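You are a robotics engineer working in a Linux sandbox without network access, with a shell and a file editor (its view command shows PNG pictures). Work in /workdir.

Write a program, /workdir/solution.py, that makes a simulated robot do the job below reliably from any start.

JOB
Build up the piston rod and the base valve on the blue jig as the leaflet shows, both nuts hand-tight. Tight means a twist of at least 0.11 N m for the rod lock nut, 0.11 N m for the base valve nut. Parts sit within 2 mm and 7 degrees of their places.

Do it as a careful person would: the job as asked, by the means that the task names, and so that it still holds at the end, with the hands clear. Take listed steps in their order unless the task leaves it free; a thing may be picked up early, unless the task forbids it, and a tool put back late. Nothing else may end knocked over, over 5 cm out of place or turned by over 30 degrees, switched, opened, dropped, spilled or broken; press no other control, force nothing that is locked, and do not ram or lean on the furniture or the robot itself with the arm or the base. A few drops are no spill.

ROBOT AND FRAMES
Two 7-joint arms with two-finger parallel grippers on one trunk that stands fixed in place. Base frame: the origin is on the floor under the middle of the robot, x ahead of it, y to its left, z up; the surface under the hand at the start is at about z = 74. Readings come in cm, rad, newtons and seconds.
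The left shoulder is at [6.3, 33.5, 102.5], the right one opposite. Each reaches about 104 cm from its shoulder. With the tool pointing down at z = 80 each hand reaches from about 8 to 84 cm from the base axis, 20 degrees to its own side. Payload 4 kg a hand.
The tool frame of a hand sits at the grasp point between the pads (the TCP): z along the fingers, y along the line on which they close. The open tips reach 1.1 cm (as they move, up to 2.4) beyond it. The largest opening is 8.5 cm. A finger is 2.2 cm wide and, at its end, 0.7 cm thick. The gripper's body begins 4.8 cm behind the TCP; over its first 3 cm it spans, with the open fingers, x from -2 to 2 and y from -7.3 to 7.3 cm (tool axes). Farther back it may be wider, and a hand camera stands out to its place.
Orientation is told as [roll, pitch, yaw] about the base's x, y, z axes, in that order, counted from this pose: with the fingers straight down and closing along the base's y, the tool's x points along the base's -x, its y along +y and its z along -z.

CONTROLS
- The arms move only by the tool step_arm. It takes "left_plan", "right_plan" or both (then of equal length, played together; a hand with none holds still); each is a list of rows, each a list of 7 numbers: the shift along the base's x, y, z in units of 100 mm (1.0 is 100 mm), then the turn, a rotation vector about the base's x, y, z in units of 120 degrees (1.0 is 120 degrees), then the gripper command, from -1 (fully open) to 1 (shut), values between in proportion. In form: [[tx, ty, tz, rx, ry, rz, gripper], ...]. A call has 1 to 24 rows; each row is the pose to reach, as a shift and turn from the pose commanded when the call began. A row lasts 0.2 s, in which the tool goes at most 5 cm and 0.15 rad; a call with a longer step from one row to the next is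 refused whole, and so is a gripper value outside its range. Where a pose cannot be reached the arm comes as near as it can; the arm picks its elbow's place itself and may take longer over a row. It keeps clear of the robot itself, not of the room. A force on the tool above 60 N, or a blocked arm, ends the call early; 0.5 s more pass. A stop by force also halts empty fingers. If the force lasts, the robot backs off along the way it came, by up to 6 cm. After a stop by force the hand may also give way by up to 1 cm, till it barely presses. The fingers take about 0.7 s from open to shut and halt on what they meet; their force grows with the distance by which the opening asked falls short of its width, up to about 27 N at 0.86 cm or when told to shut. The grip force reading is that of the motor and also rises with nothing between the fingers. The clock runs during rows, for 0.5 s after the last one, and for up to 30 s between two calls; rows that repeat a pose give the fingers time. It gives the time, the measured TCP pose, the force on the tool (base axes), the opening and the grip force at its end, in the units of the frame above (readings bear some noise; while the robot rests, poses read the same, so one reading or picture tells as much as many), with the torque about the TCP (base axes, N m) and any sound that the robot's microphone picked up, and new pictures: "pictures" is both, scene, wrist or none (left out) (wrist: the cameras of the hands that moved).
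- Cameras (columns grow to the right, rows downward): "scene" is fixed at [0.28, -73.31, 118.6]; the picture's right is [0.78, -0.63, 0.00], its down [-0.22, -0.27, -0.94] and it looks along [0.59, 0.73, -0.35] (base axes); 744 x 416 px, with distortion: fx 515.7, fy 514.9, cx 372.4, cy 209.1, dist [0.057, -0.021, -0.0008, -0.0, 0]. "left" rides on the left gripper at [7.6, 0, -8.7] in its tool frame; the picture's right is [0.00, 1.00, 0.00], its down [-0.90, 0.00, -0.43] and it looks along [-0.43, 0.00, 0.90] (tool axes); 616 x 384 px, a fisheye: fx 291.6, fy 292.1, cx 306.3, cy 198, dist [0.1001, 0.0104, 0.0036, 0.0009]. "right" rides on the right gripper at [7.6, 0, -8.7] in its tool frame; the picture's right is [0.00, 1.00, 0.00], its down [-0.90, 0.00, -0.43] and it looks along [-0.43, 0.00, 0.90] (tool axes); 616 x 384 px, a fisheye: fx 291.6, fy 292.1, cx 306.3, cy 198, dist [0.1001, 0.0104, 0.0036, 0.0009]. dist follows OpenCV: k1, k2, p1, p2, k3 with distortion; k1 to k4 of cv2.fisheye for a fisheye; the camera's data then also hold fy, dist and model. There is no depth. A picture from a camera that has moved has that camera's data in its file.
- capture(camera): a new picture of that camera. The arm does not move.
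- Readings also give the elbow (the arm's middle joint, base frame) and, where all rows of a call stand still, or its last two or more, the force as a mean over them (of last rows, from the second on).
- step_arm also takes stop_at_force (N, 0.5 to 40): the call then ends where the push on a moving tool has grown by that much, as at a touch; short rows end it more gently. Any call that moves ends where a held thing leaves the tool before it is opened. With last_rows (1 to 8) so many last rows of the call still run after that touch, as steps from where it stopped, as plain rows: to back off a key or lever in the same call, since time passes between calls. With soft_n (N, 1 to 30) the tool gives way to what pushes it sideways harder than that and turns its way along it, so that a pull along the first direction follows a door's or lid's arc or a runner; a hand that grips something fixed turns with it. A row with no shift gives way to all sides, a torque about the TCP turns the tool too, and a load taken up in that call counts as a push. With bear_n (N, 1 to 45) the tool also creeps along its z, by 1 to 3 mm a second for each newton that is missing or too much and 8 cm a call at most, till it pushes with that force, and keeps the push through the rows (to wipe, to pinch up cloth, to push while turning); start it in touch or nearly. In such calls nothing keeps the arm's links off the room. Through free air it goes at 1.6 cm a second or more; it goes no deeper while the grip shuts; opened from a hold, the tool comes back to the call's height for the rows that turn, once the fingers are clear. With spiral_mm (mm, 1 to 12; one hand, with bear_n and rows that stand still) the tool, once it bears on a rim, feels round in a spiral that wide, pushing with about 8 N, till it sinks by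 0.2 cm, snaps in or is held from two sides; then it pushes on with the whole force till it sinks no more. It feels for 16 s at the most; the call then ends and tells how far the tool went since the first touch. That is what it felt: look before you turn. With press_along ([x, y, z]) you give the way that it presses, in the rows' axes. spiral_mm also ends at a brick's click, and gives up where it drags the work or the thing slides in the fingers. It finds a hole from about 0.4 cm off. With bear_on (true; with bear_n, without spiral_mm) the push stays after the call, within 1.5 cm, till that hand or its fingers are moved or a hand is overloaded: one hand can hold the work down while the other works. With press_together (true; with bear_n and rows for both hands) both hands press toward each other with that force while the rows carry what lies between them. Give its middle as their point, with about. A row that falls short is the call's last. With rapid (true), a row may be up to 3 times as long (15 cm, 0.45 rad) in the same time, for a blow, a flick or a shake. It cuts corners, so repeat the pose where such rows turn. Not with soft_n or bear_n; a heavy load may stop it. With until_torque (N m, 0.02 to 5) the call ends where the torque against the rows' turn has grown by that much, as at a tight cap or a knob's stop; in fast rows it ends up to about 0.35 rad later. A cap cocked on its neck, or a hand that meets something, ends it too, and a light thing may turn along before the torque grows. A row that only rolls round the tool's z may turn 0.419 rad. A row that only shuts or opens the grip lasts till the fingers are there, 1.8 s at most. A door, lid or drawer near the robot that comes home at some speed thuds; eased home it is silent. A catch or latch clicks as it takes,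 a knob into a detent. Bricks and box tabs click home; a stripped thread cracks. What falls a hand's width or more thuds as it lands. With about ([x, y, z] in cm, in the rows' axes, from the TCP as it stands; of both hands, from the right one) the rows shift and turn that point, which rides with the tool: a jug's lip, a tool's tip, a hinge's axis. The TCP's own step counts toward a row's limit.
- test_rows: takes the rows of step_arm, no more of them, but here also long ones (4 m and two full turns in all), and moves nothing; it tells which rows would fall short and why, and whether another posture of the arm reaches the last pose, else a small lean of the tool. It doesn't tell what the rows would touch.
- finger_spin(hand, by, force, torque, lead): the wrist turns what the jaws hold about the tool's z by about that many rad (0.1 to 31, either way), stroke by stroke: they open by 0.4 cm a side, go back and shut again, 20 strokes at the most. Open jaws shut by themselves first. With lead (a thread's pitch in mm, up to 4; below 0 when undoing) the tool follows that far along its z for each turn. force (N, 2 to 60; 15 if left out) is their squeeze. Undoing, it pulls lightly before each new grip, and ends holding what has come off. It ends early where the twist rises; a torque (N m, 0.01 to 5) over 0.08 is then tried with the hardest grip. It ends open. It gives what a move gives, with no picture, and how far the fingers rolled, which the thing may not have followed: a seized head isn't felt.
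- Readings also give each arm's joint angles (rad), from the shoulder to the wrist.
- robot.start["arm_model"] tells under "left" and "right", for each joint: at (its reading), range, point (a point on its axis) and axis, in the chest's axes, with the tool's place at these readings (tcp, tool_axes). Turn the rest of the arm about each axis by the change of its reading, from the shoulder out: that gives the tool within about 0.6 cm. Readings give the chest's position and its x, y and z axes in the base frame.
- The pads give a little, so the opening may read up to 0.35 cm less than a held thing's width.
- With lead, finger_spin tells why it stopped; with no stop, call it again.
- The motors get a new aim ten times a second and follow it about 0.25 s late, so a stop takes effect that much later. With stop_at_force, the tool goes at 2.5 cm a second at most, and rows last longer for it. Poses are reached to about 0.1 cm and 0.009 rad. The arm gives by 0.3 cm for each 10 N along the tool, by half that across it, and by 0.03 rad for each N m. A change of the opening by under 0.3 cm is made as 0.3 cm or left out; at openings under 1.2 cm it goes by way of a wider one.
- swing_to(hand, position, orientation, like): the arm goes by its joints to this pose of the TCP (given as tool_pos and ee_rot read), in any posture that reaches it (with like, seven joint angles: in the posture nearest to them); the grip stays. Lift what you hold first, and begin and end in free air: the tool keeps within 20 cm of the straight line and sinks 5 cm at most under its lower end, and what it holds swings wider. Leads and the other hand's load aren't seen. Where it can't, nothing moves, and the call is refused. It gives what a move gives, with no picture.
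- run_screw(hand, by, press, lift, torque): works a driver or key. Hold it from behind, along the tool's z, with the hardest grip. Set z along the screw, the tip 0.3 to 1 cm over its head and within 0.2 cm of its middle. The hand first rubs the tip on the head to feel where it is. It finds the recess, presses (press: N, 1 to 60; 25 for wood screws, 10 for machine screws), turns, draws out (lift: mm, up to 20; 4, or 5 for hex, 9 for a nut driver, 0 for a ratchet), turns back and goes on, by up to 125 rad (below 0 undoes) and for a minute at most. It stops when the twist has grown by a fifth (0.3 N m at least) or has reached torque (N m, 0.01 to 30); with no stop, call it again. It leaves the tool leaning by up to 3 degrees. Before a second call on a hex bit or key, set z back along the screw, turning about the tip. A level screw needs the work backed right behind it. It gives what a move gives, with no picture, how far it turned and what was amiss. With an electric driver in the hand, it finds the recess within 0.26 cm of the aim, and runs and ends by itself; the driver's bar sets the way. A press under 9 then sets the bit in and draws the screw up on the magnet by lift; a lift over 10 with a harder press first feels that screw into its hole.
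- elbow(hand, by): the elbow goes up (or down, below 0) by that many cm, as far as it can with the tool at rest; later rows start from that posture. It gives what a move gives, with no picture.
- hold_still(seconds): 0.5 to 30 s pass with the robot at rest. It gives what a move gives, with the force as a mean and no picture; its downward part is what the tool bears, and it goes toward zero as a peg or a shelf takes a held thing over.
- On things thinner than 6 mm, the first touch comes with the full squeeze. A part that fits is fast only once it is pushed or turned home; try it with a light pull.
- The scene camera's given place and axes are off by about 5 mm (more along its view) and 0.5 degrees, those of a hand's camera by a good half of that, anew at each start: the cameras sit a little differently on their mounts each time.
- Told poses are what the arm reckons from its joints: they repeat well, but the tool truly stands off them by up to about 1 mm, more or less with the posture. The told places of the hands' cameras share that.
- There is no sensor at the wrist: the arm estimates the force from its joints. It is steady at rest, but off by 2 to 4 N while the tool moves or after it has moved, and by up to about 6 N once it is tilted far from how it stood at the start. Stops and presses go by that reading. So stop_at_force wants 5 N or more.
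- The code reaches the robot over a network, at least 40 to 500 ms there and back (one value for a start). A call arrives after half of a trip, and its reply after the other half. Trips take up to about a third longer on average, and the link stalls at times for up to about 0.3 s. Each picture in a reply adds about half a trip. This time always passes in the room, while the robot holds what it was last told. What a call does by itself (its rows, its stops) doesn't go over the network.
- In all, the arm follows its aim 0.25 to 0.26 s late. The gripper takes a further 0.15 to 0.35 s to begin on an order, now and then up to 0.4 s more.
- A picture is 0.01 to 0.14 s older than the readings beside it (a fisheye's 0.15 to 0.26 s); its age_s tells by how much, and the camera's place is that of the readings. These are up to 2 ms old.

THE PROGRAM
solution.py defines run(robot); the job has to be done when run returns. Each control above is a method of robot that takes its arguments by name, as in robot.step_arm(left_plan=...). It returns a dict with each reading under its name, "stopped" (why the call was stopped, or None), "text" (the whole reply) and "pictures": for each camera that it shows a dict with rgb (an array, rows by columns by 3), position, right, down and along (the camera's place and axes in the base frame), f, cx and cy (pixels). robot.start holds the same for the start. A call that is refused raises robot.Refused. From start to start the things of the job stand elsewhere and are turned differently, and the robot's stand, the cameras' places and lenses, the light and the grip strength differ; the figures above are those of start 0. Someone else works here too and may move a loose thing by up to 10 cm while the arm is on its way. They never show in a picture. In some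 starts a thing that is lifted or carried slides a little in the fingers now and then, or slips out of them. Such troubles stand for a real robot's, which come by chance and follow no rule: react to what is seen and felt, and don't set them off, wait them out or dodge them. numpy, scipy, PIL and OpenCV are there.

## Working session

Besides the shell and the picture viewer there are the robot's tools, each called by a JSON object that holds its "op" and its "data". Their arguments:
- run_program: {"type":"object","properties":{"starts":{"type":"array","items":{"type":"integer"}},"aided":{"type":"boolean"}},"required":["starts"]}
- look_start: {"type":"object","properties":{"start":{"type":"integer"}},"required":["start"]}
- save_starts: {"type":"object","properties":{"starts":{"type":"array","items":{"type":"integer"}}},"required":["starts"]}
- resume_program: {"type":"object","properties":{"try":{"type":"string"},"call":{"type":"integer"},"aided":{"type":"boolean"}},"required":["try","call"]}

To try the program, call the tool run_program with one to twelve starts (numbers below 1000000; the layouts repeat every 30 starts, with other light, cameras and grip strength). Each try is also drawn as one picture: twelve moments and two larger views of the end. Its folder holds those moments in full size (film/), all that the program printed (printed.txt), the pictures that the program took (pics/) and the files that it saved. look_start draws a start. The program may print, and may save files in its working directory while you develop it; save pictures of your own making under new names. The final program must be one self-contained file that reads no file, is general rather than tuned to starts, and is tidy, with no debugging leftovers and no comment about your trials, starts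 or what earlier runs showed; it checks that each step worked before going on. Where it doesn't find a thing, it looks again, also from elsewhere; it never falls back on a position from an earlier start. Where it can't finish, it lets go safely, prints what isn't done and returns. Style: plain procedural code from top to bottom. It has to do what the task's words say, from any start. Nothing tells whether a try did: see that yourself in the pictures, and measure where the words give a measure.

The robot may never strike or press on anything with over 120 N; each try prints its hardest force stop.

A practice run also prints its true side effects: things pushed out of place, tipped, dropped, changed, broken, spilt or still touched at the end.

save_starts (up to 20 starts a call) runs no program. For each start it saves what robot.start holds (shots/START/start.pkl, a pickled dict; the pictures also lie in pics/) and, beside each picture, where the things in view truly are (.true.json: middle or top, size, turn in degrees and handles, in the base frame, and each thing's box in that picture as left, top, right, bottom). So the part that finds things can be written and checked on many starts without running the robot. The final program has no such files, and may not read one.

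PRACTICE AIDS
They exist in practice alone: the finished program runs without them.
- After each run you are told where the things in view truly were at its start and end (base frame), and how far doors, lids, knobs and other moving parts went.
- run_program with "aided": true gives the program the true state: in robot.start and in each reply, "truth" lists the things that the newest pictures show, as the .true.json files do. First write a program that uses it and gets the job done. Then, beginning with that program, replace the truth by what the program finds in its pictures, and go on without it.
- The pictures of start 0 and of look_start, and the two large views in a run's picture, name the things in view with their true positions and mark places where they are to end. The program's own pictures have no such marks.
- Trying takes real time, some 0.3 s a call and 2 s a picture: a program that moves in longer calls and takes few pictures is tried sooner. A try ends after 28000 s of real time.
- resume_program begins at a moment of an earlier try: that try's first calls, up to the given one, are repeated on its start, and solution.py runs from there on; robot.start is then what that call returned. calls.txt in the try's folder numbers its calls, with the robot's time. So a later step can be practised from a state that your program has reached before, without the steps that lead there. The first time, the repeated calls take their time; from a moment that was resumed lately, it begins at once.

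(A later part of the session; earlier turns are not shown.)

```bash
cd /workdir; cat dev/p1_core.py
```

```text
"""Builds up the piston rod and the base valve on the blue jig.

Lengths are in cm, angles in degrees. A pose is (x, y, z, azimuth, tilt): the fingers lean
by the tilt from straight down toward the azimuth, with the hand camera on the upper side.
"""
from collections import namedtuple
from itertools import product
from types import SimpleNamespace

import cv2
import numpy as np
from scipy import ndimage, optimize
from scipy.spatial.transform import Rotation

TABLE = 74.0
TRAVEL = 106.0
CELL = 0.15
WIDE = 8.5
SIDE = {"left": 1, "right": -1}
CAMERA_PLACE = np.array([7.6, 0.0, -8.7])
CAMERA_AXES = np.array([[0, 1, 0], [-0.9026, 0, -0.4305], [-0.4305, 0, 0.9026]])
TOOL_AT_ZERO = np.diag([-1.0, 1.0, -1.0])

JIG_SIZE, BOARD_SIZE = (20.0, 9.0), (17.0, 11.0)
SCREW_TOP, CLAMP_TOP, SHOULDER, PEG_SEAT = TABLE + 1.42, TABLE + 4.2, TABLE + 15.6, TABLE + 1.9
PITCH = 0.125

# What the parts go onto: how far along the jig it stands, its top, and the radii of the edges on that top.
POSTS = {"rod": (4.5, TABLE + 20.5, (0.2, 0.5)),
         "nest": (-5.5, TABLE + 4.15, (1.4, 1.75)),
         "bolt": (-5.5, TABLE + 7.65, (0.2, 0.45))}

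# The pads take a part where it has this width, this far (lift) above its foot. From afar it is a spot:
# radius, tones of its rim, blueness of its core. From close by its top has the tones of face at the radius ring.
Part = namedtuple("Part", "size height width lift spot ring face")
PARTS = {
    "foam buffer": Part(3.4, 2.6, 3.4, 0.2, (2.08, 0.50, -0.38, 0.02, -0.40), 1.0, (0.51, -0.41, 0.20)),
    "striker cap": Part(4.4, 1.0, 4.4, 0.15, (2.55, 1.28, 0.10, -0.76, 0.05), 1.4, (1.36, 0.10, -0.84)),
    "rod seal": Part(3.6, 0.9, 3.6, 0.2, (1.88, 0.34, 0.12, -0.70, 0.05), 1.5, (0.35, 0.12, -0.93)),
    "guide bush": Part(4.2, 2.0, 2.8, 0.8, (2.22, 0.34, 0.13, 0.07, -0.02), 1.1, (0.34, 0.13, 0.0)),
    "rebound bumper": Part(2.5, 1.0, 2.5, 0.15, (1.66, 0.87, -0.32, -0.21, -0.13), 0.95, (1.02, -0.54, -0.25)),
    "top-out spring": Part(2.2, 2.6, 2.2, 0.3, (1.47, -0.02, 0.59, -0.65, 0.59), 0.92, (-0.01, 0.68, -0.45)),
    "spring collar": Part(2.8, 0.8, 2.8, 0.15, (1.61, 0.37, 0.07, 0.44, 0.04), 1.0, (0.36, 0.07, 0.43)),
    "stop plate": Part(2.3, 0.5, 2.3, -0.4, (1.25, 0.36, 0.12, -0.05, 0.10), 0.8, (0.35, 0.12, -0.18)),
    "small disc": Part(1.9, 0.2, 1.9, -0.4, (1.05, 0.49, -0.28, -0.20, -0.05), 0.7, (0.56, -0.55, -0.45)),
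    "large disc": Part(2.7, 0.2, 2.7, -0.4, (1.5, 0.0, 0.56, -0.25, 0.25), 0.9, (-0.07, 0.64, -0.43)),
    "banded piston": Part(3.2, 1.5, 3.2, 0.15, (1.88, 0.81, -0.26, -0.59, -0.30), 1.35, (0.88, -0.38, -0.61)),
    "spacer sleeve": Part(1.8, 1.0, 1.8, 0.15, (0.98, 0.24, 0.09, -0.88, 0.08), 0.65, (0.33, 0.12, -0.92)),
    "rod lock nut": Part(1.9, 1.2, 1.7, 0.2, (1.01, 0.29, 0.04, -0.21, 0.27), 0.52, (0.15, 0.46, -0.37)),
    "valve bolt": Part(1.9, 4.1, 0.8, 1.0, (1.05, 0.35, -0.15, -0.18, -0.14), 0.68, (0.40, -0.20, -0.25)),
    "valve body": Part(3.6, 1.1, 3.6, 0.15, (1.89, 0.37, 0.08, -0.21, 0.09), 1.5, (0.36, 0.08, -0.20)),
    "cone spring": Part(2.05, 1.2, 1.95, 0.1, (1.36, 0.56, 0.55, -0.48, 0.31), 0.8, (0.80, 0.80, -0.56)),
    "base valve nut": Part(1.9, 0.85, 1.7, 0.15, (0.98, 0.32, 0.08, -0.07, 0.08), 0.62, (0.34, 0.09, -0.08)),
}

# The leaflet's steps: the part, what it goes onto, and how high over the bench its foot comes to lie.
STEPS = [("foam buffer", "rod", 4.2), ("striker cap", "rod", 6.8), ("rod seal", "rod", 7.8),
         ("guide bush", "rod", 8.7), ("rebound bumper", "rod", 10.7), ("top-out spring", "rod", 11.7),
         ("spring collar", "rod", 14.25), ("stop plate", "rod", 15.65), ("small disc", "rod", 16.2),
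         ("large disc", "rod", 16.4), ("banded piston", "rod", 16.65), ("large disc", "rod", 18.2),
         ("small disc", "rod", 18.45), ("spacer sleeve", "rod", 18.7), ("rod lock nut", "rod", 19.7),
         ("valve bolt", "nest", 3.55), ("valve body", "bolt", 4.35), ("large disc", "bolt", 5.5),
         ("cone spring", "bolt", 5.7), ("base valve nut", "bolt", 6.9)]

now = SimpleNamespace()


# ---------------------------------------------------------------- moving

def heading(angle):
    return np.array([np.cos(np.radians(angle)), np.sin(np.radians(angle))])


def wrap(angle, period=360):
    return (angle + period / 2) % period - period / 2


def tool_axes(azimuth, tilt):
    turn = Rotation.from_euler("ZY", [azimuth, -tilt], degrees=True)
    return turn.as_matrix() @ np.diag([1.0, -1.0, -1.0])


def measured_axes(hand):
    return Rotation.from_euler("xyz", now.reply[hand + "_ee_rot"]).as_matrix() @ TOOL_AT_ZERO


def pose_of(hand):
    axes = measured_axes(hand)
    azimuth = np.degrees(np.arctan2(axes[0, 1], -axes[1, 1]))
    tilt = np.degrees(np.arctan2(axes[2, 0], -axes[2, 2]))
    return np.array([*now.reply[hand + "_tool_pos"], azimuth, tilt])


def opening(hand):
    return now.reply[hand + "_gripper_width"]


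def shifted(pose, dx=0.0, dy=0.0, dz=0.0):
    return np.array(pose, float) + [dx, dy, dz, 0, 0]


def at_height(pose, z):
    return shifted(pose, dz=z - pose[2])


def rows_for(hand, poses):
    place, axes = np.array(now.reply[hand + "_tool_pos"]), measured_axes(hand)
    rows = []
    for pose in poses:
        turn = Rotation.from_matrix(tool_axes(*pose[3:]) @ axes.T).as_rotvec() / np.radians(120)
        rows.append([float(v) for v in (*(pose[:3] - place) / 10, *turn, now.grip[hand])])
    return rows


def move(hand, *targets, step=4.5, turn=7.5, width=None, hold=0, **options):
    """Goes through the poses in straight lines; tells whether the last one was reached."""
    if width is not None:
        now.grip[hand] = float(np.clip(1 - width / 4.27, -1, 1))
    path, pose = [], pose_of(hand)
    for target in targets:
        way = np.array(target, float) - pose
        way[3] = wrap(way[3])
        count = int(max(1, np.ceil(np.linalg.norm(way[:3]) / step), np.ceil(np.hypot(*way[3:]) / turn)))
        path += [pose + way * (k + 1) / count for k in range(count)]
        pose = path[-1]
    path += [pose] * hold
    while path:
        part, path = path[:24], path[24:]
        now.reply = now.robot.step_arm(**{hand + "_plan": rows_for(hand, part)}, **options)
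        miss = pose_of(hand) - part[-1]
        if now.reply["stopped"] or np.abs(miss[:3]).max() > 0.5 or np.abs(wrap(miss[3:])).max() > 2.5:
            return False
    return True


def settle(hand, pose, within=0.04):
    for _ in range(4):
        if np.abs(pose_of(hand)[:3] - pose[:3]).max() < within:
            return
        move(hand, pose)


def arm_posture(hand, pose):
    """Joint angles with the elbow straight up, the wrist's distance from the shoulder, and the elbow."""
    side, axes, upper, fore = SIDE[hand], tool_axes(*pose[3:]), 42.1, 31.4
    shoulder = np.array([6.0, 33.0 * side, 102.5])
    wrist = np.array(pose[:3]) - 31.0 * axes[:, 2] - shoulder
    span, plane = np.linalg.norm(wrist), np.arctan2(wrist[1], wrist[0])
    bend = np.arccos(np.clip((span ** 2 - upper ** 2 - fore ** 2) / (2 * upper * fore), -1, 1))
    lean = np.arccos(wrist[2] / span) - np.arctan2(fore * np.sin(bend), upper + fore * np.cos(bend))
    rest = Rotation.from_euler("ZY", [plane, lean + bend]).as_matrix().T @ axes @ np.diag([-1.0, -1.0, 1.0])
    roll, pitch, spin = np.arctan2(rest[1, 2], rest[0, 2]), np.arccos(np.clip(rest[2, 2], -1, 1)), np.arctan2(rest[2, 1], -rest[2, 0])
    if abs(roll) > np.pi / 2:
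        roll, pitch, spin = wrap(roll + np.pi, 2 * np.pi), -pitch, wrap(spin + np.pi, 2 * np.pi)
    elbow = shoulder + upper * np.array([np.sin(lean) * np.cos(plane), np.sin(lean) * np.sin(plane), np.cos(lean)])
    return np.array([-side * plane, lean, 0, bend, side * roll, pitch, side * spin]), span, elbow


def swing(hand, pose):
    """Goes by the joints to a pose in free air, ending with the elbow up."""
    orientation = Rotation.from_matrix(tool_axes(*pose[3:]) @ TOOL_AT_ZERO).as_euler("xyz")
    try:
        now.reply = now.robot.swing_to(hand=hand, position=[float(v) for v in pose[:3]],
                                       orientation=orientation.tolist(), like=arm_posture(hand, pose)[0].tolist())
    except now.robot.Refused:
        return False
    return np.abs(pose_of(hand)[:3] - pose[:3]).max() < 1


def roll(hand, angle):
    """Turns the hand about its fingers' axis, counterclockwise as seen from above."""
    axis, count = -measured_axes(hand)[:, 2], int(abs(angle) / 20) + 1
    rows = [[0, 0, 0, *(float(v) for v in axis * angle / 120 * (k + 1) / count), now.grip[hand]] for k in range(count)]
    now.reply = now.robot.step_arm(**{hand + "_plan": rows})


def entry_over(hand, pose):
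    """A pose at travel height over this one, drawn toward the shoulder as far as the reach needs."""
    entry = at_height(pose, max(TRAVEL, pose[2]))
    inward = np.array([6, 33 * SIDE[hand]]) + 31 * tool_axes(*pose[3:])[:2, 2] - pose[:2]
    for _ in range(25):
        if arm_posture(hand, entry)[1] < 71:
            break
        entry = shifted(entry, *inward / np.linalg.norm(inward))
    return entry


def rise(hand):
    pose = pose_of(hand)
    if pose[2] < TRAVEL - 1:
        move(hand, at_height(pose, min(pose[2] + 4, TRAVEL)), entry_over(hand, pose))


def rest_pose(hand):
    return np.array([30, 52 * SIDE[hand], 110, 0, 10.0])


def park(hand):
    if np.linalg.norm(pose_of(hand)[:3] - rest_pose(hand)[:3]) > 3:
        rise(hand)
        if not swing(hand, rest_pose(hand)):
            move(hand, rest_pose(hand))


def travel(hand, pose):
    """Clears the other hand away and goes to a pose at travel height."""
    park("left" if hand == "right" else "right")
    rise(hand)
    if swing(hand, pose) or swing(hand, pose):
        return True
    park(hand)
    return swing(hand, pose) or move(hand, pose)


# ---------------------------------------------------------------- cameras

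def mounted(view, mount):
    """The view with its camera placed by the tool's pose and a correction of the mount."""
    axes = CAMERA_AXES @ Rotation.from_rotvec(mount[3:]).as_matrix().T @ view["tool"].T
    return dict(view, axes=axes, place=view["tcp"] + view["tool"] @ (CAMERA_PLACE + mount[:3]))


def tones(rgb):
    """Redness, blueness and lightness of each pixel as logarithms, counted from the green bench's."""
    logs = np.log(cv2.GaussianBlur(rgb.astype(np.float32), (0, 0), 0.6) + 12)
    tone = np.dstack([logs[..., 0] - logs[..., 1], logs[..., 2] - logs[..., 1], logs[..., 1]])
    bench = (tone[..., 0] < -0.2) & (np.abs(tone[..., 1]) < 0.3) & (tone[..., 2] > 4)
    return tone - (np.median(tone[bench], axis=0) if bench.sum() > 500 else np.float32([-0.4, -0.1, 4.9]))


def look(hand):
    now.reply = now.robot.step_arm(**{hand + "_plan": [[0, 0, 0, 0, 0, 0, now.grip[hand]]]}, pictures="wrist")
    view = dict(now.reply["pictures"][hand], hand=hand, tool=measured_axes(hand), opening=opening(hand),
                tcp=np.array(now.reply[hand + "_tool_pos"]))
    view["tone"] = tones(view["rgb"])
    return mounted(view, now.mount[hand])


def project(view, points):
    local = (np.asarray(points, float) - view["place"]) @ view["axes"].T
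    off = np.hypot(local[..., 0], local[..., 1]) + 1e-9
    angle = np.arctan2(off, local[..., 2])
    scale = angle * np.polyval([*view["dist"][3::-1], 1], angle ** 2) / off
    return local[..., :2] * scale[..., None] * [view["f"], view["fy"]] + [view["cx"], view["cy"]]


def camera_over(x, y, z, azimuth, tilt):
    """The pose that puts the hand's camera at this place."""
    return np.array([*(np.array([x, y, z]) - tool_axes(azimuth, tilt) @ CAMERA_PLACE), azimuth, tilt])
```

```bash
cd /workdir; cat dev/p4_job.py; cat dev/tail.py
```

```text
# ---------------------------------------------------------------- taking stock

def survey():
    """Pictures of the whole bench from above, each time from somewhat other places."""
    shift, views = (0, -4, 3)[now.surveys % 3], []
    now.surveys += 1
    for hand, side in SIDE.items():
        poses = [camera_over(x + shift, side * (y + shift), 117, 0, tilt) for x, y, tilt in
                 ((34, 38, 15), (55, 38, 18), (76, 38, 32), (76, 12, 32), (55, 12, 18), (34, 12, 15))]
        travel(hand, poses[0])
        for pose in poses:
            move(hand, pose, width=WIDE)
            views.append(look(hand))
    return views


def bench_map(views):
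    grid = level_grid((62, 0), (42, 70), CELL, TABLE + 0.6)
    return (*fused([mounted(view, now.mount[view["hand"]]) for view in views], grid), grid)


def calibrate(hand):
    """Finds the mount of this hand's camera, and the jig's exact place, from several views of the jig."""
    ahead = np.degrees(np.arctan2(now.jig[0][1] - 33 * SIDE[hand], now.jig[0][0] - 6))
    views = []
    for extra in (0, 4):
        poses = [camera_over(*now.jig[0] - (back + extra) * heading(ahead + turn), z, ahead + turn, tilt + 2 * extra)
                 for back, z, turn, tilt in ((2, 119, 0, 25), (6, 111, -70, 28), (2, 111, 0, 12), (6, 111, 70, 28), (6, 111, 0, 45))]
        travel(hand, entry_over(hand, poses[0]))
        for pose in poses:
            if np.isfinite(strain(hand, pose)):
                move(hand, pose, width=WIDE)
                views.append(look(hand))
        fit = fit_mount(views)
        if fit is not None:
            now.mount[hand], now.jig = fit
            now.jig_for[hand] = now.jig
            return True
    return False


def new_thing(name, xy, foot):
    return SimpleNamespace(name=name, xy=xy, foot=foot, corner=None, barred=[])


def take_stock(views):
    """Finds the leaflet and the disc board, and tells apart the parts that are still to be fitted."""
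    tone, seen, grid = bench_map(views)
    bench = bare_bench(tone, seen)
    now.leaflet = now.leaflet or find_leaflet(bench, grid)
    now.board = find_plate(bare_board(tone, seen), grid, BOARD_SIZE) or now.board
    if now.board is None or now.leaflet is None:
        return False
    spots = [(xy, TABLE, looks) for xy, looks in small_things(tone, seen, bench, grid)]
    views = [mounted(view, now.mount[view["hand"]]) for view in views]
    for peg in (on_plate(now.board, along, across) for along in (-5.6, 0, 5.6) for across in (-2.8, 2.8)):
        around = level_grid(peg, (1, 1), 0.1, PEG_SEAT + 0.2)
        rim = fused(views, around)[0][np.abs(np.linalg.norm(around[..., :2] - peg, axis=-1) - 0.7) < 0.15]
        spots.append((peg, PEG_SEAT, np.r_[np.nan, np.median(rim, axis=0), np.nan]))
    names = [step[0] for step in now.todo]
    costs = np.zeros((len(spots), len(names)))
    for (i, (xy, foot, looks)), (j, name) in product(enumerate(spots), enumerate(names)):
        costs[i, j] = np.nansum(((looks - PARTS[name].spot) / [0.13, 0.07, 0.07, 0.17, 0.1]) ** 2)
        costs[i, j] += 99 * (foot > TABLE and PARTS[name].lift > 0) + 6 * (foot == TABLE and PARTS[name].lift < 0)
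        costs[i, j] += 10 * sum(name == other and np.linalg.norm(xy - place) < 1 for other, place in now.not_there)
    pairs = zip(*optimize.linear_sum_assignment(np.minimum(costs, 30)))
    now.things = [new_thing(names[j], *spots[i][:2]) for i, j in pairs if costs[i, j] < 30]
    return True


def get_bearings():
    for _ in range(3):
        views = survey()
        tone, _, grid = bench_map(views)
        now.jig = find_jig(tone, grid)
        if now.jig is not None and calibrate("right") and calibrate("left") and take_stock(views):
            return True
    return False


def sight(hand, step, azimuth, tilt):
    """Where the top of the step's post is for this hand, as seen from straight above in its working posture."""
    _, top, radii = POSTS[step[1]]
    key = hand, step[1], tilt < 5
    if key not in now.sighted:
        xy = on_plate(now.jig_for[hand], POSTS[step[1]][0], 0)
        pose = above(xy, shifted(way_to_post(hand, step, xy, azimuth, tilt)[2], dz=1.5))
        if travel(hand, entry_over(hand, pose)) and move(hand, pose, width=5):
            xy = round_centre(look(hand), [*xy, top], *radii, 0.12)[:2]
        now.sighted[key] = xy
    return now.sighted[key]


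# ---------------------------------------------------------------- taking a part

def holds(hand, name):
    return -0.75 < opening(hand) - PARTS[name].width < 0.4


def strangers_near(view, thing):
    grid = level_grid(thing.xy, (12, 12), CELL, TABLE + 0.6)
    tone, seen = sample(view, grid)
    places = [xy for xy, _ in small_things(tone, seen, bare_bench(tone, seen), grid) if np.linalg.norm(xy - thing.xy) < 7]
    return any(min(np.linalg.norm(xy - known.xy) for known in now.things) > 1.5 for xy in places)


def grasp(plan):
    """Goes down from the viewing pose, shuts the fingers on the thing and lifts it."""
    hand, part = plan.hand, PARTS[plan.thing.name]
    (entry, viewing), (hover, grip) = plan.way[:2], way_to_bench(hand, plan.thing, plan.take, plan.tilt)[2:]
    near = shifted(grip, dz=0.4)
    if move(hand, hover, width=part.width + 0.9, hold=3) and move(hand, near, step=0.4, stop_at_force=9):
        settle(hand, near)
        move(hand, grip, step=0.15)
        settle(hand, grip)
        move(hand, grip, width=max(part.width - 1, 0), hold=2)
        if not holds(hand, plan.thing.name):
            move(hand, grip, width=part.width + 0.9, hold=2)
        move(hand, shifted(grip, dz=2), step=0.5)
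    move(hand, hover, viewing, entry)
    return holds(hand, plan.thing.name)


def take(name, tilts, step=None):
    """Finds a part of this name, makes sure of it from close by and lifts it; gives the plan for it, or None."""
    stale, checked, last_survey = False, False, now.surveys + 3
    for _ in range(10):
        if stale or all(thing.name != name for thing in now.things):
            if now.surveys == last_survey:
                return None
            take_stock(survey())
        things = [thing for thing in now.things if thing.name == name]
        plan, stale = choose(things, tilts, step), False
        if plan is None and things:
            return None
        if plan is None:
            continue
        thing, hand, now.hand = plan.thing, plan.hand, plan.hand
        plan.post = step and sight(hand, step, plan.put, plan.tilt)
        entry, viewing = plan.way[:2]
        if not (travel(hand, entry) and move(hand, viewing, width=PARTS[name].width + 3, hold=1)):
            thing.barred.append((hand, round(plan.take), plan.tilt))
            continue
        view = look(hand)
        xy = part_centre(view, name, thing.xy, thing.foot, 0.84)
        shift, thing.xy = np.linalg.norm(xy - thing.xy), xy
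        if face_share(view, name, xy, thing.foot) < 0.7:
            now.not_there.append((name, xy))
            stale = True
        elif not checked and strangers_near(view, thing):
            stale = checked = True
        elif name.endswith(("nut", "bolt")) and thing.corner is None:
            thing.corner = corner_heading(view, [*xy, thing.foot + 0.7], 0.92)
        elif shift < 0.6:
            if grasp(plan):
                now.things = [other for other in now.things if other is not thing]
                return plan
            thing.corner = None
        move(hand, entry)
    return None


def set_down(hand, name):
    """Lays the held part on a free place of the bench that both hands reach well."""
    tilt, blocks, part = pose_of(hand)[4], blocks_for(hand), PARTS[name]
    options = []
    for x, y, azimuth in product(range(36, 52, 5), range(-15, 16, 5), (0, -30 * SIDE[hand], -60 * SIDE[hand])):
        thing = new_thing(name, np.array([x, y], float), TABLE)
        room = min([9] + [np.linalg.norm(other.xy - thing.xy) for other in now.things])
        way = way_to_bench(hand, thing, azimuth, tilt)
        options.append((min(way_cost(hand, way, [part.width + 1] * 3, blocks), 99) - 30 * room + 0.1 * abs(y), way, thing))
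    _, (entry, _, hover, grip), thing = min(options, key=lambda option: option[0])
    if travel(hand, entry) and move(hand, hover):
        move(hand, shifted(grip, dz=1), step=0.4, stop_at_force=9)
        move(hand, grip, step=0.1, stop_at_force=6)
        move(hand, pose_of(hand), width=part.width + 1, hold=3)
        move(hand, hover, entry, step=2)
        now.things.append(thing)


# ---------------------------------------------------------------- fitting a part

def offset_in_hand(hand, name):
    """How far the held part's middle lies from its place between the pads."""
    part, view = PARTS[name], look(hand)
    place = view["tcp"] + view["tool"] @ grip_point(part.width, pose_of(hand)[4])
    return part_centre(view, name, place[:2], place[2] - part.lift, 0.6) - place[:2]


def ease_down(hand, before, after, twist):
    """Lowers the held part slowly past a ledge; where it catches, circles a little under a light push."""
    for radius in (0.06, 0.12, 0.2, 0.3):
        settle(hand, before)
        move(hand, after, step=0.08, stop_at_force=6)
        if pose_of(hand)[2] > after[2] + 0.2:
            z = pose_of(hand)[2] - 0.05
            move(hand, *([*after[:2] + radius * heading(a), z, after[3] + twist * radius * np.sin(np.radians(a / 2)), after[4]]
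                         for a in range(0, 721, 45)), at_height(after, z + 0.05))
            move(hand, after, step=0.08, stop_at_force=5)
        if pose_of(hand)[2] < after[2] + 0.2:
            return True
    return False


def thread_on(hand, step, over, goal):
    """Slides the held part down its post, with care at the tip and at the rod's shoulder."""
    foot_to_tool = over[2] - POSTS[step[1]][1] - 0.8 + min(PARTS[step[0]].lift, 0)
    for ledge in [POSTS[step[1]][1]] + [SHOULDER] * (step[1] == "rod" and TABLE + step[2] < SHOULDER):
        before = at_height(goal, ledge + foot_to_tool + 0.35)
        if not move(hand, before, step=0.45, stop_at_force=10):
            move(hand, before, step=0.2, stop_at_force=10)
        if not ease_down(hand, before, at_height(goal, max(before[2] - 1.05, goal[2])), 50 * (step[1] == "nest")):
            return False
    for _ in range(3):
        if move(hand, goal, step=0.4, stop_at_force=10):
            break
    return pose_of(hand)[2] < goal[2] + 0.5


def screw_on(hand, step, over):
    """Sets the held nut on the thread and runs it down stroke by stroke, till it is tight twice in a row."""
    travel_to_seat = POSTS[step[1]][1] - TABLE - step[2]
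    settle(hand, shifted(over, dz=-0.4))
    move(hand, shifted(over, dz=-1.3), step=0.05, stop_at_force=5)
    start, turned, tight = at_height(over, pose_of(hand)[2]), 0.0, 0
    if not now.reply["stopped"] or abs(over[2] - start[2] - 0.9) > 0.45:
        return False
    while tight < 2 and turned * PITCH / 360 < travel_to_seat + 0.4:
        before = pose_of(hand)[3]
        now.reply = now.robot.finger_spin(hand=hand, by=2.094, lead=10 * PITCH, torque=0.2)
        now.grip[hand] = 1 - 2.8 / 4.27
        tight = tight + 1 if "twist" in (now.reply["stopped"] or "") else 0
        turned += max(wrap(before - pose_of(hand)[3]), 20)
        roll(hand, 60 * round(wrap(over[3] - pose_of(hand)[3]) / 60))
        settle(hand, np.r_[start[:2], start[2] - turned * PITCH / 360, pose_of(hand)[3], start[4]])
    return tight == 2 and turned * PITCH / 360 > travel_to_seat - 0.3


def fit(step):
    """One attempt at a step of the leaflet; tells whether the part is in its place."""
    name, post, seat = step
    nut = name.endswith("nut")
    plan = take(name, tilts_for(step), step)
    if plan is None:
        plan = take(name, (38, 30, 46, 22, 54, 14, 7, 3, 0)) if any(thing.name == name for thing in now.things) else None
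        if plan is not None:
            set_down(plan.hand, name)
        return False
    hand = plan.hand
    entry, short, over, goal = way_to_post(hand, step, plan.post, plan.put, plan.tilt)
    arrived = travel(hand, entry) and move(hand, short, step=3, hold=1)
    if not holds(hand, name):
        now.things = []
        return False
    offset = offset_in_hand(hand, name)
    if not arrived or np.linalg.norm(offset) > 0.55:
        set_down(hand, name)
        return False
    if nut:
        across = heading(plan.put + 90)
        offset = across * (offset @ across)
    over, goal = shifted(over, *-offset), shifted(goal, *-offset)
    move(hand, over, step=1.5, hold=1)
    done = screw_on(hand, step, over) if nut else thread_on(hand, step, over, goal)
    if not done and holds(hand, name):
        move(hand, over, step=0.5)
        move(hand, short, entry)
        set_down(hand, name)
        return False
    move(hand, pose_of(hand), width=PARTS[name].width + 1.2, hold=3)
    clear = shifted(over, dz=0.5) if nut else shifted(pose_of(hand), dz=0.3)
    move(hand, clear, shifted(clear, *-6 * heading(plan.put), 0.5), step=1.5)
    view = look(hand)
    move(hand, short, entry)
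    return done and is_seated(view, step, plan.post)


def is_seated(view, step, xy):
    return face_share(view, step[0], xy, TABLE + step[2]) >= 0


def run(robot):
    now.robot, now.reply, now.hand = robot, robot.start, None
    now.grip, now.mount = {hand: -1.0 for hand in SIDE}, {hand: np.zeros(6) for hand in SIDE}
    now.todo, now.things, now.not_there, now.sighted, now.jig_for = list(STEPS), [], [], {}, {}
    now.done, now.surveys, now.leaflet, now.board = [], 0, None, None
    if get_bearings():
        while now.todo and any(fit(now.todo[0]) for _ in range(5)):
            now.done.append(now.todo.pop(0))
    for hand in SIDE:
        park(hand)
    print("Not fitted: " + ", ".join(step[0] for step in now.todo) if now.todo else "All parts are fitted and both nuts are tight.")


# ======== dev only
import pickle as _pk, traceback as _tb
np.set_printoptions(precision=2,suppress=True,linewidth=250,legacy='1.25')
_LOG=[]; _TR=[]; _ST=[]; _N=[0]; _TRUTH=[None]
def _s(x):
    if isinstance(x,dict): return 'view' if 'rgb' in x else 'dict'
    if isinstance(x,SimpleNamespace): return '<'+' '.join(f'{k}={_s(v)}' for k,v in vars(x).items())+'>'
    if isinstance(x,(list,tuple)): return '('+','.join(_s(v) for v in x[:8])+')'
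    if isinstance(x,(float,np.floating)): return '%.2f'%x
    return str(x)
def _t(s): _TR.append('%4d %6.1f %s%s'%(_N[0],now.reply['clock'],' '*len(_ST),s))
def _wrap(n,enter=False):
    f=globals()[n]
    def g(*a,**k):
        if enter: _t(f'>{n} {_s(a)}')
        _ST.append(n)
        try: r=f(*a,**k)
        finally: _ST.pop()
        _t(f'{n} {"" if enter else _s(a)} -> {_s(r) if n!="survey" else ""}')
        if n=='take_stock': _t('stock '+' '.join(f'{t.name}{t.xy}' for t in now.things)+f' board {_s(now.board)} leaflet {_s(now.leaflet)}')
        if n=='fit' and not r: print('retry',a[0][0],'call',_N[0])
        return r
    globals()[n]=g
for _n in ('fit','take','set_down','thread_on','screw_on','grasp','survey'): _wrap(_n,True)
for _n in ('choose','fit_mount','take_stock','sight','part_centre','face_share','corner_heading','offset_in_hand','ease_down','is_seated','strangers_near'): _wrap(_n)
_look=look
def look(hand):
    v=_look(hand); _LOG.append(dict({k:x for k,x in v.items() if k not in('rgb','tone')},clock=now.reply['clock'],call=_N[0],truth=_TRUTH[0],tag=_ST[-1] if _ST else '',step=now.todo[0] if now.todo else None,sighted=dict(now.sighted),sum=int(v['rgb'].astype(np.int64).sum()))); return v
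_move=move
def move(hand,*t,**k):
    ok=_move(hand,*t,**k)
    if not ok: _t(f'move! {hand} want {np.array(t[-1])} at {pose_of(hand)} F {now.reply[hand+"_ft_force"]} w {opening(hand)} {(now.reply["stopped"] or "")[:110]}')
    return ok
class _Robot:
    def __init__(s,r): s.r=r; s.Refused=r.Refused; s.start=r.start
    def __getattr__(s,n):
        def g(**k):
            _N[0]+=1
            try: r=getattr(s.r,n)(**k)
            except s.Refused as e: _t(f'REFUSED {n} {str(k)[:200]} {str(e)[:300]}'); raise
            _TRUTH[0]=r.pop('truth',None)
            x=[l for l in r['text'].split('\n') if l and not l.startswith(('left_','right_','chest','clock','left joints','right joints','stopped in'))]
            if n=='finger_spin': h=k['hand']; _t(f'spin {r[h+"_tool_pos"]} yaw {np.degrees(r[h+"_ee_rot"][2]):.0f} F {r[h+"_ft_force"]} w {r[h+"_gripper_width"]} {x}'[:300])
            elif x and not k.get('pictures'): _t(f'text {n} {x}'[:300])
            elif n!='step_arm' and r['stopped']: _t(f'stopped {n} {r["stopped"]}')
            return r
        return g
_run=run
def run(robot):
    try: _run(_Robot(robot))
    except Exception: print(_tb.format_exc()[-900:])
    finally:
        _pk.dump(_LOG,open('views.pkl','wb')); open('trace.txt','w').write('\n'.join(_TR)+'\n')
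```

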